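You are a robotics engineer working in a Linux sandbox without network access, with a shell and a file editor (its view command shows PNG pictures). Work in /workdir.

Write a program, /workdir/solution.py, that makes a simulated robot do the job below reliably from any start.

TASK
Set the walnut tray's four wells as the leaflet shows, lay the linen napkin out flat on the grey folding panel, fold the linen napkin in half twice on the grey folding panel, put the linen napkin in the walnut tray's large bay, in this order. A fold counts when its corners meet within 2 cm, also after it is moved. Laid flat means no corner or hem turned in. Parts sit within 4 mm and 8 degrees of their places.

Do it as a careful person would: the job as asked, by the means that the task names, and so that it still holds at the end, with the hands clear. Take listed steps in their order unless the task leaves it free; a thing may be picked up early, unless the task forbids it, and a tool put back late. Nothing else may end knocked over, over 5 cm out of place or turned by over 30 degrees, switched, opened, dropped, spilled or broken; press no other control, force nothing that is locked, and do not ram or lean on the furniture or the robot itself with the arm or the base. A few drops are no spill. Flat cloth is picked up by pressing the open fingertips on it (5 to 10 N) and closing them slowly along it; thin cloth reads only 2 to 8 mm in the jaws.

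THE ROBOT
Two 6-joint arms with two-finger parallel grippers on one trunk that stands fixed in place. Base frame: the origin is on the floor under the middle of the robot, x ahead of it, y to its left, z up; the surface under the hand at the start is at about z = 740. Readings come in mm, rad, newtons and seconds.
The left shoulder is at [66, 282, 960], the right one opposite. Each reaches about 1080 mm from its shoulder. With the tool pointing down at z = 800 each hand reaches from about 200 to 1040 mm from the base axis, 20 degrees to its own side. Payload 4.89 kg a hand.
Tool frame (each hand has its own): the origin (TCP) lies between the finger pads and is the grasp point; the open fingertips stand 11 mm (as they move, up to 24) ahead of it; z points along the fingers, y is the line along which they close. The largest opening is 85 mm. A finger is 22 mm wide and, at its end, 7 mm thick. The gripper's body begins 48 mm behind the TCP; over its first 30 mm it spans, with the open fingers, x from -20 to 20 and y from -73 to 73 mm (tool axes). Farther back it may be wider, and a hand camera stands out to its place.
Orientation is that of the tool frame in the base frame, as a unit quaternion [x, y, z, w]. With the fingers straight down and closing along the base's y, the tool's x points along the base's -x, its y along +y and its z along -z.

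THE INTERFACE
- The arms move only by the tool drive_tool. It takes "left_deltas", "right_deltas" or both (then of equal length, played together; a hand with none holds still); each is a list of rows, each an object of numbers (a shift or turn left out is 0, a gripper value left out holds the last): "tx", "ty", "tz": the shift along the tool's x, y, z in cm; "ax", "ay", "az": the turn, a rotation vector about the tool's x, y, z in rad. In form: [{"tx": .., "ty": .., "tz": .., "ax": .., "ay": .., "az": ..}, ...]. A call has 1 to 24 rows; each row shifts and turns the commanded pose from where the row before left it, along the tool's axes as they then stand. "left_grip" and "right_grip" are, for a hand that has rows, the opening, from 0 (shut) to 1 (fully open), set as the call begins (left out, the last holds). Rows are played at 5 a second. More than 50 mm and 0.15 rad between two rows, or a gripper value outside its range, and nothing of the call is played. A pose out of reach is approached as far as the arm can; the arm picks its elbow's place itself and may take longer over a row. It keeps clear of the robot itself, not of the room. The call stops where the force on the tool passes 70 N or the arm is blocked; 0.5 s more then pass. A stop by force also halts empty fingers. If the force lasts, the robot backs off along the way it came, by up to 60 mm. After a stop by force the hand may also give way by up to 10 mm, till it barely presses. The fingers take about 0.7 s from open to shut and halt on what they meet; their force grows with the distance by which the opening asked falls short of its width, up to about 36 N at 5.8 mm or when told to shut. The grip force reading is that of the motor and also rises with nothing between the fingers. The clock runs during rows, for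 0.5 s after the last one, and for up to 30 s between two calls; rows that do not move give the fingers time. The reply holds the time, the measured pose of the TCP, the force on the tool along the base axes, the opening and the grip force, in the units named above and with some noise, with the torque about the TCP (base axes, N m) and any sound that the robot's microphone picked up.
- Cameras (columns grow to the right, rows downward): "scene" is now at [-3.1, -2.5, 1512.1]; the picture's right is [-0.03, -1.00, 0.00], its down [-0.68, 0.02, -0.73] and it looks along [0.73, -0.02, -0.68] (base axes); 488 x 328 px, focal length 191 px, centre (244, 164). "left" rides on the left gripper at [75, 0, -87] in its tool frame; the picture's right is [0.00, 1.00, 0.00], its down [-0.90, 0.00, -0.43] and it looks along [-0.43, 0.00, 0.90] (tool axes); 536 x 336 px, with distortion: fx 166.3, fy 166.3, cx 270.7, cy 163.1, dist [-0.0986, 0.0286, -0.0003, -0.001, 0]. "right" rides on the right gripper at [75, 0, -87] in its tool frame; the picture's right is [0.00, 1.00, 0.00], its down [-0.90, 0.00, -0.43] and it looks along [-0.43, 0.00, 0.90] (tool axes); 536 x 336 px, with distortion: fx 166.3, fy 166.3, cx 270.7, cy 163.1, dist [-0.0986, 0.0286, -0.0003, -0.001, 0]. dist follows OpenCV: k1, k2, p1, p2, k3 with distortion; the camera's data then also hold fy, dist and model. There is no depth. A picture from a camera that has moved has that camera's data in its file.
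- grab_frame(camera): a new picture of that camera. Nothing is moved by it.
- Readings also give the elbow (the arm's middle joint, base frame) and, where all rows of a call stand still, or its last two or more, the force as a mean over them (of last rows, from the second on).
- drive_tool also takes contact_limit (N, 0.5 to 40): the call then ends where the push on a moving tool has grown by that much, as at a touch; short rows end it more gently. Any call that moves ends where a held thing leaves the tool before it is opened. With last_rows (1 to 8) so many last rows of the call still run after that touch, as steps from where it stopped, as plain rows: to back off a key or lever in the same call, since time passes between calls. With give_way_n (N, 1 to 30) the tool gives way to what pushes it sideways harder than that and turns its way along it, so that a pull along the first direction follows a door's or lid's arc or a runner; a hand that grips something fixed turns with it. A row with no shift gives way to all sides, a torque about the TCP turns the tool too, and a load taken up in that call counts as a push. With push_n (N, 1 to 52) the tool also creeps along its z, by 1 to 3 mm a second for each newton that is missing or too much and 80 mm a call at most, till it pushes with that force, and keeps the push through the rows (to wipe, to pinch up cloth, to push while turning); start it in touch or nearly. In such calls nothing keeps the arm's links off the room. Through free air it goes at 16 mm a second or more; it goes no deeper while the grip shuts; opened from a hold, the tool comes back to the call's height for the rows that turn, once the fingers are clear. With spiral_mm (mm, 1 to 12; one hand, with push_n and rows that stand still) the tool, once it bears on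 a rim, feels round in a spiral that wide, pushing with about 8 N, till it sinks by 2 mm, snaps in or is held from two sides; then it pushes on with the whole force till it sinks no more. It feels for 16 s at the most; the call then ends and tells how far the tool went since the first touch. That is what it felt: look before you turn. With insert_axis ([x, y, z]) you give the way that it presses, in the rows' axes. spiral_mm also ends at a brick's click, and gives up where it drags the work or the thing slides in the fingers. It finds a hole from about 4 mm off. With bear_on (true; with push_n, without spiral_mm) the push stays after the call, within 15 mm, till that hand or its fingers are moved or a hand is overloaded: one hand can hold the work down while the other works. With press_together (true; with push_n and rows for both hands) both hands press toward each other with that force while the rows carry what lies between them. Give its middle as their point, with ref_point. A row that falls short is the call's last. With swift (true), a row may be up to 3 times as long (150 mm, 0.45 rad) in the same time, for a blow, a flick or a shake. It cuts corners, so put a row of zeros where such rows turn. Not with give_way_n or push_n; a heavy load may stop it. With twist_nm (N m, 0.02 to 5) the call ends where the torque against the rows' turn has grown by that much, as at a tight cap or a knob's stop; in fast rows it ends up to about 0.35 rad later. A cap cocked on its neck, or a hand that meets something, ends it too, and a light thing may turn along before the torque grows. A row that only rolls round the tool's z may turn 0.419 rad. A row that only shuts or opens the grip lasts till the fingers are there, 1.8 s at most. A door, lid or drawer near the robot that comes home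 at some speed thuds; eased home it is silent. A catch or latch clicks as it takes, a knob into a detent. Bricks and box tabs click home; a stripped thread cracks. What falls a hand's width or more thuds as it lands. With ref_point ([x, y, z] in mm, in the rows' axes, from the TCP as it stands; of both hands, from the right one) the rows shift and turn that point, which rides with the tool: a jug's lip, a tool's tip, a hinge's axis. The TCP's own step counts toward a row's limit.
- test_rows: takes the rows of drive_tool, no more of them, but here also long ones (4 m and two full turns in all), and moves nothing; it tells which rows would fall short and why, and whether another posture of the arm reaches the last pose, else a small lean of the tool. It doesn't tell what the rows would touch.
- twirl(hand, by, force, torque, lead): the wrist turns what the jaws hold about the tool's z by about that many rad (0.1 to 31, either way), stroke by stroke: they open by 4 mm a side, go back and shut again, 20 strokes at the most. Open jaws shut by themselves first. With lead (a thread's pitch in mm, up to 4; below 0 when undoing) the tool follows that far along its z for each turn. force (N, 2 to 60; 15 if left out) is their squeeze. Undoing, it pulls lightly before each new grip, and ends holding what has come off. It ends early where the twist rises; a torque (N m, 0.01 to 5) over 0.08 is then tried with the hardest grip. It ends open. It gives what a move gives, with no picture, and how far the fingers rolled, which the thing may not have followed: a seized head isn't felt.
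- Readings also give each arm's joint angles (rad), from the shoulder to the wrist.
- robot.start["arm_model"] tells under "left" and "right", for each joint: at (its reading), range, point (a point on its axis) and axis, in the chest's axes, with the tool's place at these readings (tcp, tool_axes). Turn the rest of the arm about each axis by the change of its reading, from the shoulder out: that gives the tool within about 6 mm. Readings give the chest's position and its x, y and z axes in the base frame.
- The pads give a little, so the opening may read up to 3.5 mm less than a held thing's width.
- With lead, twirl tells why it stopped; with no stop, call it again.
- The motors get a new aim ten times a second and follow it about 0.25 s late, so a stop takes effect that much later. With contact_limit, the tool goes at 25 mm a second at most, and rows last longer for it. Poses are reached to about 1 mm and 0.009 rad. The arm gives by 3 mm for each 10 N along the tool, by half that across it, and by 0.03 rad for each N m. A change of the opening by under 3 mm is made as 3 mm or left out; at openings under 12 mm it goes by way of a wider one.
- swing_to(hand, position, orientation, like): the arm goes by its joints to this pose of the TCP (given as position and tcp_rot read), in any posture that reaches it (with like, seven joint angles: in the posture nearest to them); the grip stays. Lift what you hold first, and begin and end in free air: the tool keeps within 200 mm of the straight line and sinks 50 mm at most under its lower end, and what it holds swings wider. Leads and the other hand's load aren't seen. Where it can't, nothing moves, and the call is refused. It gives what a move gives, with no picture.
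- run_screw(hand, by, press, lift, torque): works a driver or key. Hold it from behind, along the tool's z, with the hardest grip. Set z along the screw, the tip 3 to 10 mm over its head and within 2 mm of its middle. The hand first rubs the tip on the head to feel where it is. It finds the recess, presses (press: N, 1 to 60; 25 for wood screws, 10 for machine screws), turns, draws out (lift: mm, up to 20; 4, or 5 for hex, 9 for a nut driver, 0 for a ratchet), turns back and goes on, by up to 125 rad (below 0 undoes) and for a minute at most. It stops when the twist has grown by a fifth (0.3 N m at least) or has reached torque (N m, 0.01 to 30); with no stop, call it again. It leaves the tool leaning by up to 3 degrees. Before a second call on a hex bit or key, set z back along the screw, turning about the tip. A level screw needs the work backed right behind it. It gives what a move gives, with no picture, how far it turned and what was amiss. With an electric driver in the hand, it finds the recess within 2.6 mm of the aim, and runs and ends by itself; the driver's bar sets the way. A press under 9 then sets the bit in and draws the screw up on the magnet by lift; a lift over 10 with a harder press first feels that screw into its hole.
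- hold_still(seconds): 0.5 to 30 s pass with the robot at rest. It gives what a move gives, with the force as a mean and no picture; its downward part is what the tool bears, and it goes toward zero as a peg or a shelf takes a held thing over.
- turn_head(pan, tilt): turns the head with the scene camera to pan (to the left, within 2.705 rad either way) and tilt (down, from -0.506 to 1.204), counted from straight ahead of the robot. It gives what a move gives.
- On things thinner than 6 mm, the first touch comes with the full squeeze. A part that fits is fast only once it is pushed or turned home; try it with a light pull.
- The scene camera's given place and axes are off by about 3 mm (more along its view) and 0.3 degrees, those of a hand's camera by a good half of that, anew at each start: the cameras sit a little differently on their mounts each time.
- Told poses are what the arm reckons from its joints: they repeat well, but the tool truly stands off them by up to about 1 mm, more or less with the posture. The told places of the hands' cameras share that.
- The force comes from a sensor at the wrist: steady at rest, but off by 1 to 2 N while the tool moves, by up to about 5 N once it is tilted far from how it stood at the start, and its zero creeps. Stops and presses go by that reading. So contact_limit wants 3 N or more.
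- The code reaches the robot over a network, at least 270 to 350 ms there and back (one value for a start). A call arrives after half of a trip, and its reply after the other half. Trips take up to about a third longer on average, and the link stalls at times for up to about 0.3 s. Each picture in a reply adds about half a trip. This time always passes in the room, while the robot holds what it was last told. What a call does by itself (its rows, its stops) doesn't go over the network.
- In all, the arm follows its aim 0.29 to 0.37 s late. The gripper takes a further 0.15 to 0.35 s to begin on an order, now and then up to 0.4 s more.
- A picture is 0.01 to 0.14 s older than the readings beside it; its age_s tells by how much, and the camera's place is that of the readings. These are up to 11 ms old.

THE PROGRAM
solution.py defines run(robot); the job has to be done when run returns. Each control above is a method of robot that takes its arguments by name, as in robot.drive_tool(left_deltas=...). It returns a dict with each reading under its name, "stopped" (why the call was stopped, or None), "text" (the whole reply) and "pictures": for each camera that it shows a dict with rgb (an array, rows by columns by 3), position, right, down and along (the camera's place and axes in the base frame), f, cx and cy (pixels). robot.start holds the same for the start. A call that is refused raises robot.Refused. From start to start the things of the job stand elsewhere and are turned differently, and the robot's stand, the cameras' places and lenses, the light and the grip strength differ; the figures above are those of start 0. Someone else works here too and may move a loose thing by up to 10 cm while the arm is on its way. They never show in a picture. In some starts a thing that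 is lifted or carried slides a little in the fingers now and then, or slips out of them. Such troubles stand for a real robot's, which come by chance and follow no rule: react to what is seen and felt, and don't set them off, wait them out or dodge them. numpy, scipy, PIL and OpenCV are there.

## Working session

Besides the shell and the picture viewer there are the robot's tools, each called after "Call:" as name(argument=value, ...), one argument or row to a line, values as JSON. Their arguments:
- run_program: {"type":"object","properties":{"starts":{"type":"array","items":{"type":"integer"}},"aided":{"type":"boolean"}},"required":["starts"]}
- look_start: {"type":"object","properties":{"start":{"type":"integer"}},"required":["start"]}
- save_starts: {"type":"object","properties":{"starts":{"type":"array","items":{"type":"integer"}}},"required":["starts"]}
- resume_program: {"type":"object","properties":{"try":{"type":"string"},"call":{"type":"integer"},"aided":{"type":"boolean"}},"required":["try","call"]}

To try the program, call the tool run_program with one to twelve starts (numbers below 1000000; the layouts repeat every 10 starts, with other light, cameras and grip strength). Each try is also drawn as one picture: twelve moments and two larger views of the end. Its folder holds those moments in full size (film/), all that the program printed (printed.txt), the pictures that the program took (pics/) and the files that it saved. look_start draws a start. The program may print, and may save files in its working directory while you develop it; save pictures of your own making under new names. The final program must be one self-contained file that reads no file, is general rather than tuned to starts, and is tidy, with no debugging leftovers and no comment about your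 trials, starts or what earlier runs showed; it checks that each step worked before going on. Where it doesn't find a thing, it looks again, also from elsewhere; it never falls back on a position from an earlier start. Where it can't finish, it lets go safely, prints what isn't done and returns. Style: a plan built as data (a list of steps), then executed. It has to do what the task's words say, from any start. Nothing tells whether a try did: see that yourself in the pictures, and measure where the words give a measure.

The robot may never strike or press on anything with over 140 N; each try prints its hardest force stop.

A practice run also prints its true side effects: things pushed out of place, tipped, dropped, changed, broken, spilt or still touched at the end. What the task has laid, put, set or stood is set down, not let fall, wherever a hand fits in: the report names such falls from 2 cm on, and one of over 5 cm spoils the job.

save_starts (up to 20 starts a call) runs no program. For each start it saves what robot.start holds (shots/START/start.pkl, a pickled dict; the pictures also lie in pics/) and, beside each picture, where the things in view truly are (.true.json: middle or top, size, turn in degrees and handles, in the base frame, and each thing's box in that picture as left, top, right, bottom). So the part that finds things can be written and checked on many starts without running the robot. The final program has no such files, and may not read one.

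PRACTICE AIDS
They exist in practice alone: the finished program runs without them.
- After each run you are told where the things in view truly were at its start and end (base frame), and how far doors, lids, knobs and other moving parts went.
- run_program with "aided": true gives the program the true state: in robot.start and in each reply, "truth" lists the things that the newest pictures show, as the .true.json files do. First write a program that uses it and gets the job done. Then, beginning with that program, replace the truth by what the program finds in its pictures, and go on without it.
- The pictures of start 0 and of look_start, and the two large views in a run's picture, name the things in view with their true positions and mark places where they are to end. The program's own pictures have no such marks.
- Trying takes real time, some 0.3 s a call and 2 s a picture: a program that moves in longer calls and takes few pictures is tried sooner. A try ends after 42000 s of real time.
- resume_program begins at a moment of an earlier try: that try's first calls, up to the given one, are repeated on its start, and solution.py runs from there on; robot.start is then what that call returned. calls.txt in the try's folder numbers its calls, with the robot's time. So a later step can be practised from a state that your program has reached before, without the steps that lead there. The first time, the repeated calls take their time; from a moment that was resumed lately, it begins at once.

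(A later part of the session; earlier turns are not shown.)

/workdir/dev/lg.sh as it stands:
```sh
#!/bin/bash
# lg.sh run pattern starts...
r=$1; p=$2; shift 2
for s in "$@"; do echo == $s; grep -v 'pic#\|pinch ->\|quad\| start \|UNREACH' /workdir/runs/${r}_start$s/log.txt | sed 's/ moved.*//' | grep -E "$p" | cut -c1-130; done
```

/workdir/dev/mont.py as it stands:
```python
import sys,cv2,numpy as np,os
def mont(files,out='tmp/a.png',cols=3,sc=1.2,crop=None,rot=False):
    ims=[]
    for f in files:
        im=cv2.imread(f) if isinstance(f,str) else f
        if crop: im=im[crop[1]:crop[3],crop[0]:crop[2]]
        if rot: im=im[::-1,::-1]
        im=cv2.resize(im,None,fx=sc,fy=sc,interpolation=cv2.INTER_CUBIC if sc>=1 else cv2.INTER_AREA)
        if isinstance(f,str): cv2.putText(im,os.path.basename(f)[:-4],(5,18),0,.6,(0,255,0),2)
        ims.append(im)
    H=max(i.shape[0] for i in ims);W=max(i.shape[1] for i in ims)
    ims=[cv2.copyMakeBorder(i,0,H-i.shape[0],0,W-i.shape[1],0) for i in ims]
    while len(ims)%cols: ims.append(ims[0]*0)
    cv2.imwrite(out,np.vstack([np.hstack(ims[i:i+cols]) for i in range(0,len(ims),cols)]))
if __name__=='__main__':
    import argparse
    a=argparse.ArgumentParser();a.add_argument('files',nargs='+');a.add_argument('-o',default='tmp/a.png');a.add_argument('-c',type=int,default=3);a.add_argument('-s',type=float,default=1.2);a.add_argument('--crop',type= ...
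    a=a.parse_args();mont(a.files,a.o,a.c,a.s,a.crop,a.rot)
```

Call:
run_program(
  starts=[360,364,370,374,380,384,390,394,400,404,410,414],
  aided=true,
)

```text
start 360: the program ran to its end; ended at 254 s after 124 calls; force stops 0; side effects: none; picture: runs/030_start360/film.png
truly, at the start (base frame, mm): walnut tray middle [814.0, -429.0, 748.0], turned 92.0 degrees; espresso tumbler middle [742.0, 311.0, 773.0], turned -92.0 degrees; mousse glass middle [641.0, 291.0, 771.0], turned -137.0 degrees; fluted cake middle [738.0, 148.0, 765.0], turned -48.0 degrees; pistachio macaron middle [805.0, 165.0, 756.0], turned -179.0 degrees; raspberry macaron middle [764.0, 431.0, 751.0], turned -95.0 degrees; linen napkin middle [1008.0, 349.0, 749.0], its own corners [[986.0, 214.0, 741.0], [872.0, 244.0, 742.0], [1000.0, 499.0, 777.0], [1082.0, 463.0, 741.0]], 45% lying open; grey folding panel top [830.0, -100.0, 740.0], turned 0.0 degrees; walnut tray's large bay top [776.0, -431.0, 747.0], turned 92.0 degrees; slate platter middle [730.0, 215.0, 742.0], turned -90.0 degrees
truly, at the end (base frame, mm): walnut tray middle [814.0, -429.0, 748.0], turned 92.0 degrees; espresso tumbler middle [742.0, 311.0, 773.0], turned -92.0 degrees; mousse glass middle [641.0, 291.0, 771.0], turned -137.0 degrees; fluted cake middle [738.0, 148.0, 765.0], turned -48.0 degrees; pistachio macaron middle [805.0, 165.0, 756.0], turned -179.0 degrees; raspberry macaron middle [764.0, 431.0, 751.0], turned -95.0 degrees; linen napkin middle [808.0, -331.0, 759.0], its own corners [[775.0, -285.0, 755.0], [728.0, -505.0, 750.0], [839.0, -228.0, 750.0], [741.0, -204.0, 741.0]], 27% lying open; grey folding panel top [830.0, -100.0, 740.0], turned 0.0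 degrees; walnut tray's large bay top [776.0, -431.0, 747.0], turned 92.0 degrees; slate platter middle [730.0, 215.0, 742.0], turned -90.0 degrees; leaflet middle [1143.0, -233.0, 873.0], turned -97.0 degrees

start 364: the program ran to its end; ended at 245 s after 128 calls; force stops 0; side effects: none; picture: runs/030_start364/film.png
truly, at the start (base frame, mm): walnut tray middle [831.0, -428.0, 748.0], turned 103.0 degrees; espresso tumbler middle [789.0, 310.0, 773.0], turned 23.0 degrees; mousse glass middle [645.0, 137.0, 771.0], turned 39.0 degrees; fluted cake middle [797.0, 220.0, 765.0], turned 148.0 degrees; pistachio macaron middle [643.0, 223.0, 756.0], turned 111.0 degrees; raspberry macaron middle [724.0, 409.0, 751.0], turned 125.0 degrees; linen napkin middle [983.0, 324.0, 749.0], its own corners [[999.0, 182.0, 741.0], [868.0, 201.0, 742.0], [905.0, 474.0, 741.0], [1053.0, 450.0, 741.0]], 48% lying open; grey folding panel top [830.0, -100.0, 740.0], turned 0.0 degrees; walnut tray's large bay top [794.0, -437.0, 747.0], turned 103.0 degrees; slate platter middle [716.0, 220.0, 742.0], turned -95.0 degrees
truly, at the end (base frame, mm): walnut tray middle [831.0, -428.0, 748.0], turned 103.0 degrees; espresso tumbler middle [789.0, 310.0, 773.0], turned 23.0 degrees; mousse glass middle [645.0, 137.0, 771.0], turned 39.0 degrees; fluted cake middle [797.0, 220.0, 765.0], turned 148.0 degrees; pistachio macaron middle [643.0, 223.0, 756.0], turned 111.0 degrees; raspberry macaron middle [724.0, 409.0, 751.0], turned 125.0 degrees; linen napkin middle [795.0, -370.0, 761.0], its own corners [[755.0, -324.0, 757.0], [762.0, -518.0, 755.0], [746.0, -506.0, 755.0], [753.0, -318.0, 758.0]], 26% lying open; grey folding panel top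 [830.0, -100.0, 740.0], turned 0.0 degrees; walnut tray's large bay top [794.0, -437.0, 747.0], turned 103.0 degrees; slate platter middle [716.0, 220.0, 742.0], turned -95.0 degrees; leaflet middle [1145.0, -243.0, 873.0], turned -85.0 degrees

start 370: the program ran to its end; ended at 243 s after 120 calls; force stops 0; side effects: none; picture: runs/030_start370/film.png
truly, at the start (base frame, mm): walnut tray middle [814.0, -429.0, 748.0], turned 92.0 degrees; espresso tumbler middle [742.0, 311.0, 773.0], turned -92.0 degrees; mousse glass middle [641.0, 291.0, 771.0], turned -137.0 degrees; fluted cake middle [738.0, 148.0, 765.0], turned -48.0 degrees; pistachio macaron middle [805.0, 165.0, 756.0], turned -179.0 degrees; raspberry macaron middle [764.0, 431.0, 751.0], turned -95.0 degrees; linen napkin middle [1008.0, 349.0, 749.0], its own corners [[986.0, 214.0, 741.0], [872.0, 244.0, 742.0], [1000.0, 499.0, 777.0], [1082.0, 463.0, 741.0]], 45% lying open; grey folding panel top [830.0, -100.0, 740.0], turned 0.0 degrees; walnut tray's large bay top [776.0, -431.0, 747.0], turned 92.0 degrees; slate platter middle [730.0, 215.0, 742.0], turned -90.0 degrees
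truly, at the end (base frame, mm): walnut tray middle [814.0, -429.0, 748.0], turned 92.0 degrees; espresso tumbler middle [742.0, 311.0, 773.0], turned -92.0 degrees; mousse glass middle [641.0, 291.0, 771.0], turned -137.0 degrees; fluted cake middle [738.0, 148.0, 765.0], turned -48.0 degrees; pistachio macaron middle [805.0, 165.0, 756.0], turned -179.0 degrees; raspberry macaron middle [764.0, 431.0, 751.0], turned -95.0 degrees; linen napkin middle [634.0, 16.0, 743.0], its own corners [[591.0, -128.0, 741.0], [575.0, 1.0, 663.0], [703.0, 40.0, 744.0], [568.0, 43.0, 706.0]], 30% lying open; grey folding panel top [830.0, -100.0, 740.0], turned 0.0 degrees; walnut tray's large bay top [776.0, -431.0, 747.0], turned 92.0 degrees; slate platter middle [730.0, 215.0, 742.0], turned -90.0 degrees; leaflet middle [1143.0, -233.0, 873.0], turned -97.0 degrees

start 374: the program ran to its end; ended at 235 s after 120 calls; force stops 0; side effects: none; picture: runs/030_start374/film.png
truly, at the start (base frame, mm): walnut tray middle [831.0, -428.0, 748.0], turned 103.0 degrees; espresso tumbler middle [789.0, 310.0, 773.0], turned 23.0 degrees; mousse glass middle [645.0, 137.0, 771.0], turned 39.0 degrees; fluted cake middle [797.0, 220.0, 765.0], turned 148.0 degrees; pistachio macaron middle [643.0, 223.0, 756.0], turned 111.0 degrees; raspberry macaron middle [724.0, 409.0, 751.0], turned 125.0 degrees; linen napkin middle [983.0, 324.0, 749.0], its own corners [[999.0, 182.0, 741.0], [868.0, 201.0, 742.0], [905.0, 474.0, 741.0], [1053.0, 450.0, 741.0]], 48% lying open; grey folding panel top [830.0, -100.0, 740.0], turned 0.0 degrees; walnut tray's large bay top [794.0, -437.0, 747.0], turned 103.0 degrees; slate platter middle [716.0, 220.0,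 742.0], turned -95.0 degrees
truly, at the end (base frame, mm): walnut tray middle [831.0, -428.0, 748.0], turned 103.0 degrees; espresso tumbler middle [789.0, 310.0, 773.0], turned 23.0 degrees; mousse glass middle [645.0, 137.0, 771.0], turned 39.0 degrees; fluted cake middle [797.0, 220.0, 765.0], turned 148.0 degrees; pistachio macaron middle [643.0, 223.0, 756.0], turned 111.0 degrees; raspberry macaron middle [724.0, 409.0, 751.0], turned 125.0 degrees; linen napkin middle [820.0, -350.0, 758.0], its own corners [[728.0, -294.0, 741.0], [769.0, -512.0, 747.0], [771.0, -228.0, 741.0], [743.0, -269.0, 741.0]], 35% lying open; grey folding panel top [830.0, -100.0, 740.0], turned 0.0 degrees; walnut tray's large bay top [794.0, -437.0, 747.0], turned 103.0 degrees; slate platter middle [716.0, 220.0, 742.0], turned -95.0 degrees; leaflet middle [1145.0, -243.0, 873.0], turned -85.0 degrees

start 380: the program ran to its end; ended at 226 s after 111 calls; force stops 0; side effects: none; picture: runs/030_start380/film.png
truly, at the start (base frame, mm): walnut tray middle [814.0, -429.0, 748.0], turned 92.0 degrees; espresso tumbler middle [742.0, 311.0, 773.0], turned -92.0 degrees; mousse glass middle [641.0, 291.0, 771.0], turned -137.0 degrees; fluted cake middle [738.0, 148.0, 765.0], turned -48.0 degrees; pistachio macaron middle [805.0, 165.0, 756.0], turned -179.0 degrees; raspberry macaron middle [764.0, 431.0, 751.0], turned -95.0 degrees; linen napkin middle [1008.0, 349.0, 749.0], its own corners [[986.0, 214.0, 741.0], [872.0, 244.0, 742.0], [1000.0, 499.0, 777.0], [1082.0, 463.0, 741.0]], 45% lying open; grey folding panel top [830.0, -100.0, 740.0], turned 0.0 degrees; walnut tray's large bay top [776.0, -431.0, 747.0], turned 92.0 degrees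; slate platter middle [730.0, 215.0, 742.0], turned -90.0 degrees
truly, at the end (base frame, mm): walnut tray middle [814.0, -429.0, 748.0], turned 92.0 degrees; espresso tumbler middle [742.0, 311.0, 773.0], turned -92.0 degrees; mousse glass middle [641.0, 291.0, 771.0], turned -137.0 degrees; fluted cake middle [738.0, 148.0, 765.0], turned -48.0 degrees; pistachio macaron middle [805.0, 165.0, 756.0], turned -179.0 degrees; raspberry macaron middle [764.0, 431.0, 751.0], turned -95.0 degrees; linen napkin middle [741.0, -345.0, 755.0], its own corners [[644.0, -265.0, 741.0], [815.0, -487.0, 748.0], [809.0, -497.0, 753.0], [646.0, -265.0, 742.0]], 28% lying open; grey folding panel top [830.0, -100.0, 740.0], turned 0.0 degrees; walnut tray's large bay top [776.0, -431.0, 747.0], turned 92.0 degrees; slate platter middle [730.0, 215.0, 742.0], turned -90.0 degrees; leaflet middle [1143.0, -233.0, 873.0], turned -97.0 degrees

start 384: the program ran to its end; ended at 221 s after 114 calls; force stops 0; side effects: none; picture: runs/030_start384/film.png
truly, at the start (base frame, mm): walnut tray middle [831.0, -428.0, 748.0], turned 103.0 degrees; espresso tumbler middle [789.0, 310.0, 773.0], turned 23.0 degrees; mousse glass middle [645.0, 137.0, 771.0], turned 39.0 degrees; fluted cake middle [797.0, 220.0, 765.0], turned 148.0 degrees; pistachio macaron middle [643.0, 223.0, 756.0], turned 111.0 degrees; raspberry macaron middle [724.0, 409.0, 751.0], turned 125.0 degrees; linen napkin middle [983.0, 324.0, 749.0], its own corners [[999.0, 182.0, 741.0], [868.0, 201.0, 742.0], [905.0, 474.0, 741.0], [1053.0, 450.0, 741.0]], 48% lying open; grey folding panel top [830.0, -100.0, 740.0], turned 0.0 degrees; walnut tray's large bay top [794.0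, -437.0, 747.0], turned 103.0 degrees; slate platter middle [716.0, 220.0, 742.0], turned -95.0 degrees
truly, at the end (base frame, mm): walnut tray middle [831.0, -428.0, 748.0], turned 103.0 degrees; espresso tumbler middle [789.0, 310.0, 773.0], turned 23.0 degrees; mousse glass middle [645.0, 137.0, 771.0], turned 39.0 degrees; fluted cake middle [797.0, 220.0, 765.0], turned 148.0 degrees; pistachio macaron middle [643.0, 223.0, 756.0], turned 111.0 degrees; raspberry macaron middle [724.0, 409.0, 751.0], turned 125.0 degrees; linen napkin middle [746.0, -326.0, 753.0], its own corners [[637.0, -256.0, 741.0], [840.0, -475.0, 748.0], [608.0, -328.0, 741.0], [665.0, -208.0, 741.0]], 45% lying open; grey folding panel top [830.0, -100.0, 740.0], turned 0.0 degrees; walnut tray's large bay top [794.0, -437.0, 747.0], turned 103.0 degrees; slate platter middle [716.0, 220.0, 742.0], turned -95.0 degrees; leaflet middle [1145.0, -243.0, 873.0], turned -85.0 degrees

start 390: the program ran to its end; ended at 239 s after 120 calls; force stops 0; side effects: none; picture: runs/030_start390/film.png
truly, at the start (base frame, mm): walnut tray middle [814.0, -429.0, 748.0], turned 92.0 degrees; espresso tumbler middle [742.0, 311.0, 773.0], turned -92.0 degrees; mousse glass middle [641.0, 291.0, 771.0], turned -137.0 degrees; fluted cake middle [738.0, 148.0, 765.0], turned -48.0 degrees; pistachio macaron middle [805.0, 165.0, 756.0], turned -179.0 degrees; raspberry macaron middle [764.0, 431.0, 751.0], turned -95.0 degrees; linen napkin middle [1008.0, 349.0, 749.0], its own corners [[986.0, 214.0, 741.0], [872.0, 244.0, 742.0], [1000.0, 499.0, 777.0], [1082.0, 463.0, 741.0]], 45% lying open; grey folding panel top [830.0, -100.0, 740.0], turned 0.0 degrees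; walnut tray's large bay top [776.0, -431.0, 747.0], turned 92.0 degrees; slate platter middle [730.0, 215.0, 742.0], turned -90.0 degrees
truly, at the end (base frame, mm): walnut tray middle [814.0, -429.0, 748.0], turned 92.0 degrees; espresso tumbler middle [742.0, 311.0, 773.0], turned -92.0 degrees; mousse glass middle [641.0, 291.0, 771.0], turned -137.0 degrees; fluted cake middle [738.0, 148.0, 765.0], turned -48.0 degrees; pistachio macaron middle [805.0, 165.0, 756.0], turned -179.0 degrees; raspberry macaron middle [764.0, 431.0, 751.0], turned -95.0 degrees; linen napkin middle [803.0, -351.0, 761.0], its own corners [[723.0, -258.0, 743.0], [822.0, -290.0, 749.0], [766.0, -544.0, 754.0], [800.0, -249.0, 751.0]], 29% lying open; grey folding panel top [830.0, -100.0, 740.0], turned 0.0 degrees; walnut tray's large bay top [776.0, -431.0, 747.0], turned 92.0 degrees; slate platter middle [730.0, 215.0, 742.0], turned -90.0 degrees; leaflet middle [1143.0, -233.0, 873.0], turned -97.0 degrees

start 394: the program ran to its end; ended at 235 s after 120 calls; force stops 0; side effects: none; picture: runs/030_start394/film.png
truly, at the start (base frame, mm): walnut tray middle [831.0, -428.0, 748.0], turned 103.0 degrees; espresso tumbler middle [789.0, 310.0, 773.0], turned 23.0 degrees; mousse glass middle [645.0, 137.0, 771.0], turned 39.0 degrees; fluted cake middle [797.0, 220.0, 765.0], turned 148.0 degrees; pistachio macaron middle [643.0, 223.0, 756.0], turned 111.0 degrees; raspberry macaron middle [724.0, 409.0, 751.0], turned 125.0 degrees; linen napkin middle [983.0, 324.0, 749.0], its own corners [[999.0, 182.0, 741.0], [868.0, 201.0, 742.0], [905.0, 474.0, 741.0], [1053.0, 450.0, 741.0]], 48% lying open; grey folding panel top [830.0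, -100.0, 740.0], turned 0.0 degrees; walnut tray's large bay top [794.0, -437.0, 747.0], turned 103.0 degrees; slate platter middle [716.0, 220.0, 742.0], turned -95.0 degrees
truly, at the end (base frame, mm): walnut tray middle [831.0, -428.0, 748.0], turned 103.0 degrees; espresso tumbler middle [789.0, 310.0, 773.0], turned 23.0 degrees; mousse glass middle [645.0, 137.0, 771.0], turned 39.0 degrees; fluted cake middle [797.0, 220.0, 765.0], turned 148.0 degrees; pistachio macaron middle [643.0, 223.0, 756.0], turned 111.0 degrees; raspberry macaron middle [724.0, 409.0, 751.0], turned 125.0 degrees; linen napkin middle [618.0, -92.0, 740.0], its own corners [[575.0, -172.0, 702.0], [620.0, -149.0, 742.0], [584.0, -217.0, 707.0], [665.0, -124.0, 740.0]], 24% lying open; grey folding panel top [830.0, -100.0, 740.0], turned 0.0 degrees; walnut tray's large bay top [794.0, -437.0, 747.0], turned 103.0 degrees; slate platter middle [716.0, 220.0, 742.0], turned -95.0 degrees; leaflet middle [1145.0, -243.0, 873.0], turned -85.0 degrees

start 400: the program ran to its end; ended at 227 s after 111 calls; force stops 0; side effects: none; picture: runs/030_start400/film.png
truly, at the start (base frame, mm): walnut tray middle [814.0, -429.0, 748.0], turned 92.0 degrees; espresso tumbler middle [742.0, 311.0, 773.0], turned -92.0 degrees; mousse glass middle [641.0, 291.0, 771.0], turned -137.0 degrees; fluted cake middle [738.0, 148.0, 765.0], turned -48.0 degrees; pistachio macaron middle [805.0, 165.0, 756.0], turned -179.0 degrees; raspberry macaron middle [764.0, 431.0, 751.0], turned -95.0 degrees; linen napkin middle [1008.0, 349.0, 749.0], its own corners [[986.0, 214.0, 741.0], [872.0, 244.0, 742.0], [1000.0, 499.0, 777.0], [1082.0, 463.0, 741.0]], 45% lying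 open; grey folding panel top [830.0, -100.0, 740.0], turned 0.0 degrees; walnut tray's large bay top [776.0, -431.0, 747.0], turned 92.0 degrees
truly, at the end (base frame, mm): walnut tray middle [814.0, -429.0, 748.0], turned 92.0 degrees; espresso tumbler middle [742.0, 311.0, 773.0], turned -92.0 degrees; mousse glass middle [641.0, 291.0, 771.0], turned -137.0 degrees; fluted cake middle [738.0, 148.0, 765.0], turned -48.0 degrees; pistachio macaron middle [805.0, 165.0, 756.0], turned -179.0 degrees; raspberry macaron middle [764.0, 431.0, 751.0], turned -95.0 degrees; linen napkin middle [791.0, -409.0, 763.0], its own corners [[766.0, -320.0, 751.0], [732.0, -511.0, 752.0], [723.0, -510.0, 748.0], [736.0, -497.0, 748.0]], 24% lying open; grey folding panel top [830.0, -100.0, 740.0], turned 0.0 degrees; walnut tray's large bay top [776.0, -431.0, 747.0], turned 92.0 degrees; slate platter middle [730.0, 215.0, 742.0], turned -90.0 degrees; leaflet middle [1143.0, -233.0, 873.0], turned -97.0 degrees

start 404: the program ran to its end; ended at 216 s after 111 calls; force stops 0; side effects: none; picture: runs/030_start404/film.png
truly, at the start (base frame, mm): walnut tray middle [831.0, -428.0, 748.0], turned 103.0 degrees; espresso tumbler middle [789.0, 310.0, 773.0], turned 23.0 degrees; mousse glass middle [645.0, 137.0, 771.0], turned 39.0 degrees; fluted cake middle [797.0, 220.0, 765.0], turned 148.0 degrees; pistachio macaron middle [643.0, 223.0, 756.0], turned 111.0 degrees; raspberry macaron middle [724.0, 409.0, 751.0], turned 125.0 degrees; linen napkin middle [983.0, 324.0, 749.0], its own corners [[999.0, 182.0, 741.0], [868.0, 201.0, 742.0], [905.0, 474.0, 741.0], [1053.0, 450.0, 741.0]], 48% lying open; grey folding panel top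 [830.0, -100.0, 740.0], turned 0.0 degrees; walnut tray's large bay top [794.0, -437.0, 747.0], turned 103.0 degrees; slate platter middle [716.0, 220.0, 742.0], turned -95.0 degrees
truly, at the end (base frame, mm): walnut tray middle [831.0, -428.0, 748.0], turned 103.0 degrees; espresso tumbler middle [789.0, 310.0, 773.0], turned 23.0 degrees; mousse glass middle [645.0, 137.0, 771.0], turned 39.0 degrees; fluted cake middle [797.0, 220.0, 765.0], turned 148.0 degrees; pistachio macaron middle [643.0, 223.0, 756.0], turned 111.0 degrees; raspberry macaron middle [724.0, 409.0, 751.0], turned 125.0 degrees; linen napkin middle [808.0, -432.0, 756.0], its own corners [[773.0, -528.0, 750.0], [765.0, -519.0, 754.0], [753.0, -512.0, 749.0], [770.0, -522.0, 748.0]], 22% lying open; grey folding panel top [830.0, -100.0, 740.0], turned 0.0 degrees; walnut tray's large bay top [794.0, -437.0, 747.0], turned 103.0 degrees; slate platter middle [716.0, 220.0, 742.0], turned -95.0 degrees; leaflet middle [1145.0, -243.0, 873.0], turned -85.0 degrees

start 410: the program ran to its end; ended at 234 s after 119 calls; force stops 0; side effects: none; picture: runs/030_start410/film.png
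truly, at the start (base frame, mm): walnut tray middle [814.0, -429.0, 748.0], turned 92.0 degrees; espresso tumbler middle [742.0, 311.0, 773.0], turned -92.0 degrees; mousse glass middle [641.0, 291.0, 771.0], turned -137.0 degrees; fluted cake middle [738.0, 148.0, 765.0], turned -48.0 degrees; pistachio macaron middle [805.0, 165.0, 756.0], turned -179.0 degrees; raspberry macaron middle [764.0, 431.0, 751.0], turned -95.0 degrees; linen napkin middle [1008.0, 349.0, 749.0], its own corners [[986.0, 214.0, 741.0], [872.0, 244.0, 742.0], [1000.0, 499.0, 777.0], [1082.0, 463.0, 741.0]], 45% lying open; grey folding panel top [830.0, -100.0, 740.0], turned 0.0 degrees; walnut tray's large bay top [776.0, -431.0, 747.0], turned 92.0 degrees; slate platter middle [730.0, 215.0, 742.0], turned -90.0 degrees
truly, at the end (base frame, mm): walnut tray middle [814.0, -429.0, 748.0], turned 92.0 degrees; espresso tumbler middle [742.0, 311.0, 773.0], turned -92.0 degrees; mousse glass middle [641.0, 291.0, 771.0], turned -137.0 degrees; fluted cake middle [738.0, 148.0, 765.0], turned -48.0 degrees; pistachio macaron middle [805.0, 165.0, 756.0], turned -179.0 degrees; raspberry macaron middle [764.0, 431.0, 751.0], turned -95.0 degrees; linen napkin middle [671.0, -58.0, 733.0], its own corners [[824.0, -132.0, 743.0], [573.0, -134.0, 684.0], [566.0, -133.0, 674.0], [814.0, -126.0, 741.0]], 42% lying open; grey folding panel top [830.0, -100.0, 740.0], turned 0.0 degrees; walnut tray's large bay top [776.0, -431.0, 747.0], turned 92.0 degrees; slate platter middle [730.0, 215.0, 742.0], turned -90.0 degrees; leaflet middle [1143.0, -233.0, 873.0], turned -97.0 degrees

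start 414: the program ran to its end; ended at 231 s after 119 calls; force stops 0; side effects: none; picture: runs/030_start414/film.png
truly, at the start (base frame, mm): walnut tray middle [831.0, -428.0, 748.0], turned 103.0 degrees; espresso tumbler middle [789.0, 310.0, 773.0], turned 23.0 degrees; mousse glass middle [645.0, 137.0, 771.0], turned 39.0 degrees; fluted cake middle [797.0, 220.0, 765.0], turned 148.0 degrees; pistachio macaron middle [643.0, 223.0, 756.0], turned 111.0 degrees; raspberry macaron middle [724.0, 409.0, 751.0], turned 125.0 degrees; linen napkin middle [983.0, 324.0, 749.0], its own corners [[999.0, 182.0, 741.0], [868.0, 201.0, 742.0], [905.0, 474.0, 741.0], [1053.0, 450.0, 741.0]], 48% lying open; grey folding panel top [830.0, -100.0, 740.0], turned 0.0 degrees; walnut tray's large bay top [794.0, -437.0, 747.0], turned 103.0 degrees; slate platter middle [716.0, 220.0, 742.0], turned -95.0 degrees
truly, at the end (base frame, mm): walnut tray middle [831.0, -428.0, 748.0], turned 103.0 degrees; espresso tumbler middle [789.0, 310.0, 773.0], turned 23.0 degrees; mousse glass middle [645.0, 137.0, 771.0], turned 39.0 degrees; fluted cake middle [797.0, 220.0, 765.0], turned 148.0 degrees; pistachio macaron middle [643.0, 223.0, 756.0], turned 111.0 degrees; raspberry macaron middle [724.0, 409.0, 751.0], turned 125.0 degrees; linen napkin middle [678.0, -56.0, 734.0], its own corners [[831.0, -130.0, 749.0], [577.0, -133.0, 691.0], [569.0, -132.0, 681.0], [822.0, -122.0, 741.0]], 43% lying open; grey folding panel top [830.0, -100.0, 740.0], turned 0.0 degrees; walnut tray's large bay top [794.0, -437.0, 747.0], turned 103.0 degrees; slate platter middle [716.0, 220.0, 742.0], turned -95.0 degrees; leaflet middle [1145.0, -243.0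, 873.0], turned -85.0 degrees
```

```bash
cd /workdir && dev/lg.sh 030 'a3|a4|taut|stretched|b4|pinch|again|FOLD|slid|edge|half|over|down|gripped|hang|TRAY|STOP|bite' 360 364 370 374 380 384 390 394 400 404 410 414 | grep -v 'pinch 36\|pinch 56' | awk '/==/{n=0} /a3/{n=1} n||/==/' | cut -c1-120
```

```text
== 360
82 a3 [[938,-243,744],[637,-234,744],[633,75,741],[936,64,741]] 0.96 753.0 d [301, 309, 303, 307, 441, 422]
93 taut [[939,-243,744],[632,-238,743],[632,75,741],[940,66,741]] 0.97 752.0 d [307, 313, 308, 309, 442, 433]
95 stretched [[939,-243,744],[632,-238,743],[632,75,741],[939,65,741]] 0.97 752.0 d [307, 313, 307, 308, 442, 431]
103 a4 [[939,-243,744],[632,-238,743],[632,75,741],[939,65,741]] 0.97 752.0 d [307, 313, 307, 308, 442, 431]
143 b4 [[950,-132,744],[643,-129,745],[638,-127,755],[943,-127,741]] 0.51 755.0 d [307, 11, 305, 9, 312, 300]
165 pinch 60 16 (7.5 3.1) dz (-4.8 -4.2) (1.2 1.3) drawn [[-22,2],[42,-6],[41,-10],[-23,2]] 768.0
174 hang DABC out/side/z [[-8,1,30],[25,5,42],[14,7,33],[-6,-9,29]] top 186.0 max 36 2d 34
193 FOLD DABC out/side/z [[-3,2,1],[-5,5,6],[1,7,16],[2,-9,1]] top 17.0 max 22 2d 16
208 slid DABC out/side/z [[-7,2,-26],[-1,5,-19],[11,7,-23],[-5,-9,-29]] top 18.0 max 23 2d 23
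222 edge (2.0) ((-3.2 2.4 1.8))
222 gripped DABC out/side/z [[-8,4,-26],[0,4,3],[14,4,-10],[-6,-9,-32]] top 22.0 max 38 2d 24
228 hang DABC out/side/z [[-28,73,5],[-61,-50,240],[18,-82,-53],[11,9,-93]] top 243.0 max 346 2d 162
242 down DABC out/side/z [[46,-11,15],[262,-56,32],[-9,54,10],[-37,-42,1]] top 62.0 max 301 2d 299
252 TRAY DABC out/side/z [[46,-12,15],[264,-66,10],[-9,54,10],[-37,-43,1]] top 55.0 max 301 2d 301
== 364
76 a3 [[935,-244,747],[634,-233,745],[634,76,741],[934,62,741]] 0.97 754.0 d [301, 309, 300, 306, 439, 421]
88 taut [[932,-242,747],[623,-242,743],[634,73,741],[942,67,741]] 0.98 752.0 d [309, 315, 308, 309, 434, 444]
90 stretched [[934,-238,747],[631,-236,743],[638,76,741],[943,69,741]] 0.96 752.0 d [303, 312, 305, 307, 432, 436]
97 a4 [[934,-238,747],[631,-236,743],[638,76,741],[943,69,741]] 0.96 752.0 d [303, 312, 305, 307, 432, 436]
133 b4 [[948,-131,748],[643,-143,757],[643,-134,753],[947,-124,742]] 0.49 759.0 d [305, 10, 304, 9, 305, 305]
153 pinch 60 16 (2.7 8.0) dz (-3.7 -4.4) (1.9 1.4) drawn [[-26,2],[34,-3],[28,-2],[-27,1]] 764.0
164 again 3.6
172 hang DABC out/side/z [[-6,16,42],[20,-7,43],[10,-17,29],[-4,1,33]] top 188.0 max 39 2d 37
191 FOLD DABC out/side/z [[-11,13,1],[0,-2,5],[9,-12,13],[2,-1,1]] top 24.0 max 34 2d 32
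204 slid DABC out/side/z [[-9,13,-13],[2,-2,-16],[13,-12,-19],[-3,-1,-23]] top 23.0 max 34 2d 33
217 edge (2.7) ((2.7 -4.3 -1.6))
217 gripped DABC out/side/z [[-2,15,-12],[-4,-2,5],[3,-14,9],[0,0,-21]] top 24.0 max 36 2d 29
222 hang DABC out/side/z [[16,50,-18],[-35,-70,236],[-35,-85,233],[18,34,-21]] top 245.0 max 290 2d 144
235 down DABC out/side/z [[-56,13,17],[128,-17,34],[117,-24,31],[-61,12,18]] top 53.0 max 192 2d 192
243 TRAY DABC out/side/z [[-56,17,17],[134,-20,15],[119,-33,15],[-63,16,18]] top 53.0 max 200 2d 200
== 370
80 a3 [[938,-243,744],[638,-235,743],[632,74,741],[936,64,741]] 0.96 752.0 d [300, 309, 304, 307, 441, 422]
121 b4 [[948,-133,744],[639,-130,745],[631,-125,753],[937,-126,741]] 0.50 754.0 d [309, 12, 306, 13, 317, 298]
133 slid [[866,-130,744],[569,-132,722],[558,-126,716],[856,-123,741]] 0.48 751.0 d [298, 14, 299, 13, 309, 288]
148 edge (2.0 2.0) ((-1.7 -0.9 -3.7) (-2.0 1.4 2.6))
156 hang [[566,-109,749],[558,-127,1040],[549,39,902],[562,18,724]] 0.11 1061.0 d [292, 216, 180, 129, 214, 348]
165 half [[604,-120,741],[765,-127,836],[734,22,752],[571,37,737]] 0.41 858.0 d [187, 174, 164, 160, 193, 273]
171 over [[604,-120,741],[614,-38,761],[719,43,742],[571,37,737]] 0.29 782.0 d [85, 134, 148, 160, 199, 90]
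173 down DABC out/side/z [[25,107,1],[30,26,4],[-87,-58,2],[61,-48,-5]] top 32.0 max 199 2d 199
173 bite 12.5
186 FOLD DABC out/side/z [[25,106,1],[45,28,1],[-87,-59,2],[62,-47,-2]] top 31.0 max 199 2d 199
200 slid DABC out/side/z [[29,112,1],[48,-2,-59],[-81,-55,3],[52,-58,-34]] top 30.0 max 200 2d 200
214 edge (0.3) ((-1.8 0.9 -1.8))
214 gripped DABC out/side/z [[29,113,1],[40,0,-54],[-81,-54,3],[51,-58,-35]] top 30.0 max 200 2d 200
217    STOP stopped in row 9 (right hand): the held thing left the tool; the commanded pose is now the
217 hang DABC out/side/z [[30,113,1],[44,-16,-77],[-82,-55,4],[53,-58,-34]] top 29.0 max 202 2d 202
231 down DABC out/side/z [[112,-34,1],[-18,-45,-77],[-52,84,4],[-60,-51,-34]] top 29.0 max 202 2d 202
241 TRAY DABC out/side/z [[112,-34,1],[-18,-45,-77],[-52,84,4],[-60,-51,-34]] top 29.0 max 202 2d 202
== 374
78 a3 [[936,-243,747],[635,-235,743],[634,76,741],[935,64,741]] 0.97 752.0 d [301, 311, 301, 307, 439, 424]
117 b4 [[946,-132,748],[639,-129,744],[626,-115,751],[936,-124,741]] 0.51 755.0 d [307, 20, 310, 15, 320, 297]
128 slid [[871,-128,748],[567,-130,731],[555,-116,725],[860,-119,741]] 0.50 753.0 d [304, 19, 305, 16, 317, 293]
143 edge (2.2 2.9) ((5.4 1.6 7.4) (-2.1 1.8 0.5))
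152 hang [[579,-128,754],[562,-124,1042],[566,-114,1049],[577,-104,756]] 0.05 1069.0 d [289, 13, 293, 24, 296, 287]
159 half [[611,-121,741],[758,-125,851],[760,-116,860],[603,-101,741]] 0.30 877.0 d [184, 13, 198, 22, 191, 192]
164 over [[611,-121,741],[636,-113,766],[636,-103,773],[603,-101,741]] 0.25 787.0 d [36, 12, 46, 22, 44, 43]
166 down DABC out/side/z [[1,13,1],[-10,4,9],[-9,-6,17],[9,-7,1]] top 30.0 max 27 2d 22
166 bite 15.0
178 FOLD DABC out/side/z [[-2,13,1],[-4,2,11],[-3,-7,5],[6,-7,1]] top 30.0 max 22 2d 22
192 slid DABC out/side/z [[-5,15,-24],[0,2,-27],[10,-10,-31],[-4,-6,-32]] top 23.0 max 30 2d 29
206 edge (2.2) ((0.0 2.7 3.0))
206 gripped DABC out/side/z [[-5,14,-24],[5,-15,-7],[10,-9,-33],[-5,-5,-35]] top 22.0 max 35 2d 31
211 hang DABC out/side/z [[1,21,-2],[-92,-44,221],[9,-31,-26],[-10,9,-31]] top 242.0 max 270 2d 113
224 down DABC out/side/z [[25,-26,1],[250,-33,15],[-29,31,1],[4,-5,1]] top 65.0 max 286 2d 286
233 TRAY DABC out/side/z [[25,-26,1],[247,-35,7],[-29,31,1],[4,-5,1]] top 49.0 max 284 2d 284
== 380
80 a3 [[937,-244,744],[642,-234,741],[630,73,741],[936,63,741]] 0.95 752.0 d [295, 307, 306, 307, 441, 418]
120 b4 [[949,-130,743],[642,-131,745],[634,-129,754],[938,-124,741]] 0.50 754.0 d [307, 12, 304, 13, 315, 296]
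141 pinch 60 16 (4.3 4.3) dz (-4.7 -4.2) (1.4 1.7) drawn [[-19,3],[30,1],[29,2],[-12,7]] 765.0
150 hang DABC out/side/z [[-8,20,30],[9,-10,35],[15,-15,22],[-7,-5,18]] top 184.0 max 43 2d 42
171 FOLD DABC out/side/z [[-10,21,1],[-6,-10,6],[2,-15,16],[7,-5,1]] top 16.0 max 41 2d 38
185 slid DABC out/side/z [[-8,20,-13],[-5,-12,-13],[9,-15,-15],[-2,-6,-28]] top 14.0 max 39 2d 39
199 edge (2.4) ((1.9 -4.3 5.2))
199 gripped DABC out/side/z [[-2,27,-15],[-2,-16,-11],[3,-30,-15],[0,2,-31]] top 25.0 max 57 2d 57
204 hang DABC out/side/z [[6,30,-91],[-28,-36,186],[-18,-52,187],[11,22,-87]] top 193.0 max 291 2d 85
215 down DABC out/side/z [[-79,-50,1],[147,114,12],[158,98,12],[-79,-48,2]] top 36.0 max 279 2d 279
224 TRAY DABC out/side/z [[-79,-53,1],[149,110,8],[158,104,13],[-79,-51,2]] top 34.0 max 285 2d 285
== 384
75 a3 [[936,-245,747],[636,-235,743],[633,73,741],[934,63,741]] 0.96 755.0 d [300, 308, 301, 308, 439, 421]
114 b4 [[943,-132,748],[636,-129,745],[627,-120,753],[932,-124,741]] 0.51 755.0 d [307, 15, 305, 15, 316, 296]
134 pinch 60 16 (6.3 6.3) dz (-4.5 -3.8) (1.5 2.2) drawn [[-28,-1],[30,0],[28,-1],[-26,-3]] 767.0
142 again 3.0
150 hang DABC out/side/z [[-14,26,63],[8,-11,37],[16,-17,23],[-1,-8,32]] top 187.0 max 66 2d 52
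168 FOLD DABC out/side/z [[-30,29,1],[7,-13,6],[20,-19,13],[9,-11,1]] top 30.0 max 70 2d 69
182 slid DABC out/side/z [[-25,29,1],[9,-12,-13],[21,-18,-22],[5,-11,-18]] top 33.0 max 70 2d 66
195 edge (1.9) ((-1.2 2.4 0.4))
195 gripped DABC out/side/z [[-20,30,1],[12,-14,-7],[12,-20,7],[9,-11,-17]] top 33.0 max 60 2d 59
200 hang DABC out/side/z [[-25,25,1],[-44,-22,186],[21,-12,-22],[5,-14,-19]] top 190.0 max 218 2d 66
210 down DABC out/side/z [[-8,2,1],[255,147,7],[56,-42,1],[-48,40,1]] top 45.0 max 321 2d 321
219 TRAY DABC out/side/z [[-8,2,1],[251,151,8],[56,-42,1],[-48,40,1]] top 39.0 max 319 2d 319
== 390
83 a3 [[939,-242,744],[639,-233,743],[631,74,741],[936,64,741]] 0.96 754.0 d [300, 307, 305, 306, 441, 420]
123 b4 [[947,-131,744],[639,-129,745],[631,-125,753],[937,-124,741]] 0.50 753.0 d [308, 12, 306, 13, 316, 298]
134 slid [[864,-130,744],[572,-131,721],[563,-127,711],[854,-123,741]] 0.48 751.0 d [293, 14, 293, 13, 303, 283]
148 edge (0.0 2.0) ((-0.3 1.1 0.9) (-1.8 3.3 1.4))
156 hang [[519,-98,771],[553,-129,1031],[531,-148,767],[725,-122,742]] 0.16 1050.0 d [264, 266, 197, 209, 52, 336]
165 half [[588,-147,742],[769,-130,825],[581,-181,742],[726,-122,741]] 0.28 850.0 d [200, 212, 157, 140, 35, 95]
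169 over [[588,-147,742],[686,-134,750],[581,-181,742],[725,-122,740]] 0.27 791.0 d [99, 115, 156, 139, 35, 42]
171 down DABC out/side/z [[43,-3,2],[-56,-15,5],[50,32,2],[-94,-29,0]] top 51.0 max 156 2d 156
171 bite 8.5
184 FOLD DABC out/side/z [[44,2,2],[-50,-23,4],[47,37,1],[-91,-38,0]] top 49.0 max 157 2d 157
196 slid DABC out/side/z [[40,0,-26],[-44,-24,5],[39,36,-32],[-79,-37,0]] top 50.0 max 142 2d 139
210 edge (1.5) ((3.2 3.5 0.8))
210 gripped DABC out/side/z [[34,5,-29],[-44,-15,5],[47,25,-32],[-81,-29,0]] top 49.0 max 143 2d 139
215 hang DABC out/side/z [[53,6,-4],[-51,59,1],[-11,21,237],[-43,-28,1]] top 249.0 max 250 2d 117
228 down DABC out/side/z [[-92,-39,3],[-56,59,9],[191,0,16],[-99,38,12]] top 54.0 max 292 2d 292
237 TRAY DABC out/side/z [[-94,-37,3],[-58,61,9],[194,-4,14],[-100,41,11]] top 53.0 max 297 2d 297
== 394
78 a3 [[927,-253,747],[632,-234,745],[632,75,741],[935,55,741]] 0.96 755.0 d [296, 309, 304, 308, 441, 419]
117 b4 [[947,-130,748],[640,-131,747],[630,-126,752],[935,-123,741]] 0.51 754.0 d [307, 12, 305, 16, 317, 295]
129 slid [[866,-129,748],[567,-131,725],[557,-127,717],[855,-122,741]] 0.48 751.0 d [300, 13, 299, 15, 311, 289]
144 edge (0.0 1.6) ((-2.9 4.2 -0.8) (-1.7 0.0 -0.6))
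152 hang [[521,-126,758],[559,-131,1043],[554,-154,771],[713,-128,742]] 0.16 1052.0 d [288, 273, 164, 193, 45, 338]
160 half [[587,-179,741],[759,-131,852],[627,-183,744],[713,-128,741]] 0.33 863.0 d [210, 178, 102, 136, 40, 120]
164 over [[587,-179,741],[679,-156,765],[627,-183,744],[713,-128,741]] 0.31 792.0 d [98, 62, 102, 136, 40, 50]
167 down DABC out/side/z [[55,16,1],[-23,-7,8],[14,20,4],[-70,-35,0]] top 51.0 max 135 2d 135
167 bite 14.0
179 FOLD DABC out/side/z [[54,18,1],[-25,-12,2],[13,22,4],[-68,-39,0]] top 51.0 max 135 2d 135
192 slid DABC out/side/z [[33,1,-37],[-12,-22,2],[24,47,-33],[-57,-47,0]] top 51.0 max 128 2d 124
206 edge (0.0) ((-0.9 -0.3 -2.5))
206 gripped DABC out/side/z [[32,1,-38],[-12,-22,2],[24,46,-33],[-57,-47,0]] top 51.0 max 128 2d 123
211 hang DABC out/side/z [[33,1,-38],[-12,-22,2],[24,46,-33],[-57,-47,0]] top 51.0 max 128 2d 123
224 down DABC out/side/z [[-6,-32,-38],[-19,17,2],[39,-34,-33],[-33,66,0]] top 51.0 max 128 2d 123
233 TRAY DABC out/side/z [[-6,-32,-38],[-19,17,2],[39,-34,-33],[-33,66,0]] top 51.0 max 128 2d 123
== 400
85 a3 [[937,-244,744],[632,-233,744],[637,76,741],[937,62,741]] 0.96 753.0 d [305, 309, 300, 306, 439, 424]
121 b4 [[946,-132,743],[639,-131,744],[630,-126,754],[935,-125,741]] 0.51 754.0 d [307, 14, 305, 13, 316, 296]
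142 pinch 60 16 (2.9 2.9) dz (-5.3 -4.3) (0.3 1.6) drawn [[-25,3],[31,-3],[31,-5],[-24,2]] 768.0
151 hang DABC out/side/z [[-10,6,29],[12,5,38],[19,2,25],[-8,-7,29]] top 186.0 max 30 2d 29
170 FOLD DABC out/side/z [[-7,3,1],[-4,8,5],[10,4,13],[-3,-8,1]] top 23.0 max 21 2d 18
185 slid DABC out/side/z [[-7,4,-13],[-4,9,-11],[11,4,-19],[-5,-8,-15]] top 23.0 max 20 2d 20
198 edge (3.2) ((-7.2 -0.3 7.6))
198 gripped DABC out/side/z [[-4,6,-12],[0,9,5],[7,1,8],[-3,-6,-10]] top 19.0 max 23 2d 15
203 hang DABC out/side/z [[67,20,-20],[-42,0,239],[-42,-10,240],[-26,-11,221]] top 248.0 max 284 2d 113
216 down DABC out/side/z [[-117,26,11],[67,-8,38],[61,-15,37],[57,-11,8]] top 44.0 max 189 2d 187
226 TRAY DABC out/side/z [[-121,29,11],[68,-12,12],[67,-21,8],[54,-8,8]] top 43.0 max 195 2d 195
== 404
74 a3 [[936,-241,747],[645,-234,741],[628,73,741],[933,67,741]] 0.95 752.0 d [291, 307, 305, 308, 440, 417]
112 b4 [[941,-133,748],[634,-129,745],[625,-119,753],[931,-125,741]] 0.51 756.0 d [307, 16, 306, 15, 316, 297]
135 pinch 60 16 (5.9 4.5) dz (-6.8 -4.4) (1.2 1.9) drawn [[-28,-2],[31,-1],[30,-1],[-27,-3]] 769.0
144 hang DABC out/side/z [[-8,14,41],[8,-1,37],[11,-15,22],[-4,0,40]] top 185.0 max 40 2d 35
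162 FOLD DABC out/side/z [[-8,12,1],[1,0,6],[13,-12,13],[-6,-1,1]] top 22.0 max 34 2d 32
175 slid DABC out/side/z [[-9,12,-11],[2,0,-11],[14,-12,-20],[-4,-1,-8]] top 22.0 max 34 2d 33
188 edge (3.9) ((0.7 2.3 5.5))
188 gripped DABC out/side/z [[0,10,-11],[0,3,6],[4,-11,8],[-4,0,-7]] top 24.0 max 29 2d 21
193 hang DABC out/side/z [[6,10,232],[-7,-3,238],[-7,-15,232],[2,5,228]] top 243.0 max 28 2d 28
205 down DABC out/side/z [[12,8,17],[-4,-5,36],[-15,-11,31],[3,3,21]] top 54.0 max 35 2d 33
214 TRAY DABC out/side/z [[9,6,10],[-2,0,14],[-11,-10,9],[2,4,8]] top 50.0 max 26 2d 26
== 410
78 a3 [[937,-240,744],[639,-233,742],[627,74,741],[934,66,741]] 0.96 753.0 d [298, 307, 307, 306, 441, 420]
118 b4 [[950,-133,743],[642,-131,745],[636,-129,755],[940,-127,741]] 0.50 755.0 d [308, 12, 304, 12, 314, 298]
130 slid [[850,-132,743],[572,-134,707],[566,-131,696],[840,-126,741]] 0.46 747.0 d [280, 13, 278, 12, 288, 270]
144 edge (0.0 0.0) ((0.4 1.2 -0.1) (-2.4 -1.5 -0.6))
153 hang [[850,-132,743],[574,-134,707],[567,-131,695],[840,-126,741]] 0.46 747.0 d [278, 14, 277, 12, 287, 268]
161 half [[850,-132,743],[574,-134,707],[567,-131,695],[840,-126,741]] 0.46 747.0 d [278, 14, 277, 12, 287, 268]
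166 over [[850,-132,743],[574,-134,707],[567,-131,695],[840,-126,741]] 0.46 747.0 d [278, 14, 277, 12, 287, 268]
169 down DABC out/side/z [[-98,2,3],[178,4,-33],[185,1,-45],[-88,-4,1]] top 7.0 max 287 2d 283
169 bite 7.0
181 FOLD DABC out/side/z [[-98,2,3],[178,4,-33],[185,1,-45],[-88,-4,1]] top 7.0 max 287 2d 283
194 slid DABC out/side/z [[-89,2,3],[162,4,-56],[169,3,-66],[-79,-4,1]] top 6.0 max 267 2d 258
208 edge (0.0) ((-2.0 -2.1 -1.2))
208 gripped DABC out/side/z [[-89,2,3],[162,4,-56],[169,3,-66],[-79,-4,1]] top 6.0 max 267 2d 258
213 hang DABC out/side/z [[-89,2,3],[162,4,-56],[169,3,-66],[-79,-4,1]] top 6.0 max 267 2d 258
224 down DABC out/side/z [[5,89,3],[-2,-162,-56],[-3,-169,-66],[-2,79,1]] top 6.0 max 267 2d 258
233 TRAY DABC out/side/z [[5,89,3],[-2,-162,-56],[-3,-169,-66],[-2,79,1]] top 6.0 max 267 2d 258
== 414
77 a3 [[936,-239,747],[635,-230,743],[632,78,741],[933,68,741]] 0.96 753.0 d [301, 308, 301, 307, 439, 421]
117 b4 [[946,-132,749],[639,-130,744],[633,-129,753],[937,-125,741]] 0.50 753.0 d [307, 11, 304, 14, 313, 298]
128 slid [[851,-131,749],[570,-133,713],[561,-131,705],[843,-123,741]] 0.47 749.0 d [283, 12, 284, 14, 293, 275]
143 edge (0.0 0.0) ((2.6 2.9 0.0) (2.4 -2.1 -2.0))
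151 hang [[851,-131,749],[570,-133,712],[562,-131,703],[843,-123,741]] 0.46 749.0 d [283, 12, 284, 14, 293, 275]
158 half [[851,-131,749],[570,-133,712],[562,-131,703],[843,-123,741]] 0.46 749.0 d [283, 12, 284, 14, 293, 275]
164 over [[851,-131,749],[570,-133,712],[562,-131,703],[843,-123,741]] 0.46 749.0 d [283, 12, 284, 14, 293, 275]
166 down DABC out/side/z [[-99,3,9],[182,5,-28],[190,3,-37],[-91,-5,1]] top 9.0 max 293 2d 289
166 bite 10.5
179 FOLD DABC out/side/z [[-99,3,9],[182,5,-28],[190,3,-37],[-91,-5,1]] top 9.0 max 293 2d 289
191 slid DABC out/side/z [[-90,2,9],[164,5,-49],[172,4,-59],[-81,-6,1]] top 9.0 max 271 2d 262
204 edge (0.0) ((1.2 -1.2 -1.9))
204 gripped DABC out/side/z [[-90,2,9],[164,5,-49],[172,4,-59],[-81,-6,1]] top 9.0 max 271 2d 262
209 hang DABC out/side/z [[-90,2,9],[164,5,-49],[172,4,-59],[-81,-6,1]] top 9.0 max 271 2d 262
220 down DABC out/side/z [[22,88,9],[-32,-161,-49],[-35,-168,-59],[12,81,1]] top 9.0 max 271 2d 262
229 TRAY DABC out/side/z [[22,88,9],[-32,-161,-49],[-35,-168,-59],[12,81,1]] top 9.0 max 271 2d 262
```

```bash
cd /workdir && python3 dev/mont.py runs/030_start{360,364,380,384,400,404,370,374,390,394,410,414}/v_c4_top.png -c 6 -s 0.8
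```

```text
(no output)
```

View /workdir/tmp/a.png

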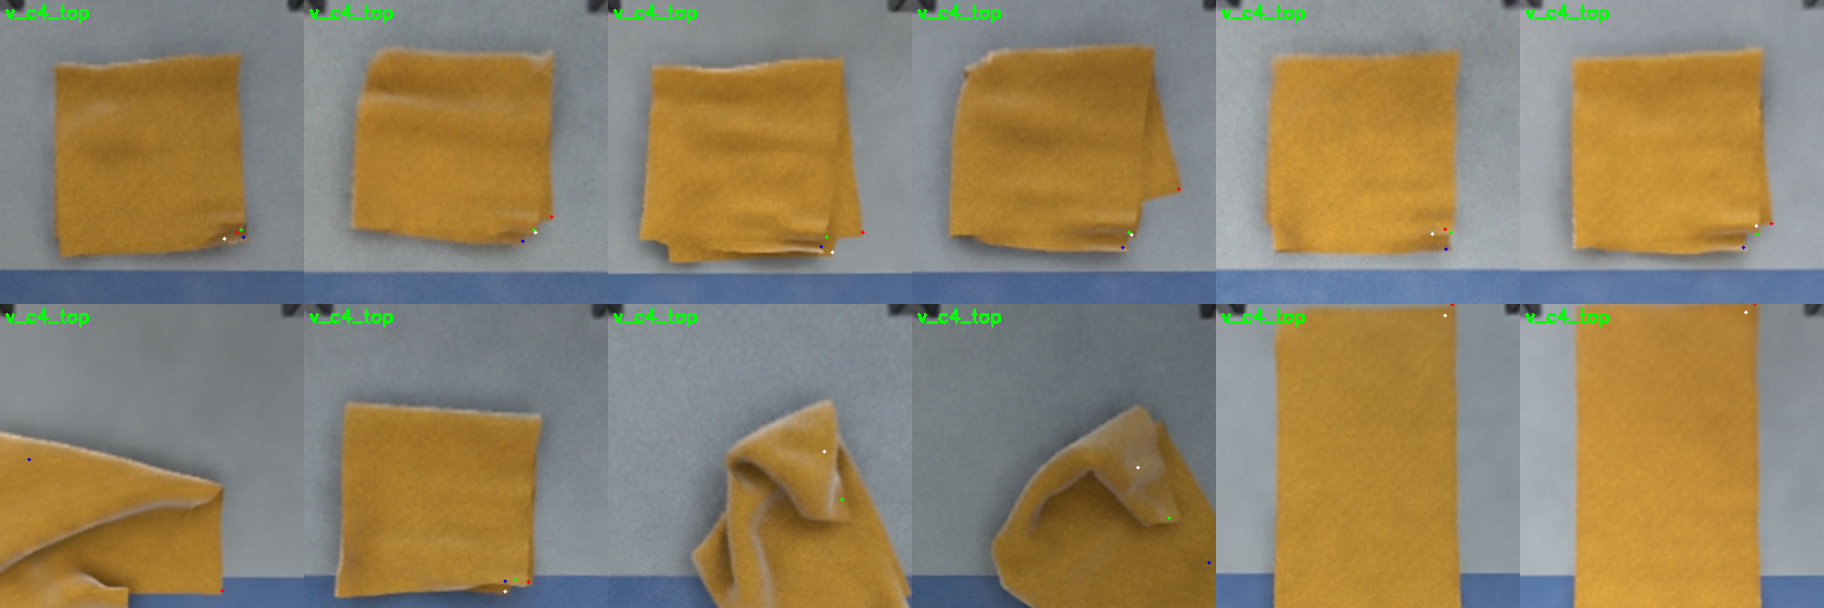

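```bash
cd /workdir; python3 dev/mont.py runs/030_start404/v_{e1_right,d1_right,d4_top}.png runs/030_start374/v_{e2_right,e2_left,c1_right}.png runs/030_start364/v_{a3,a4,b4}_top.png -c 3 -s 1.1
```

```text
(no output)
```

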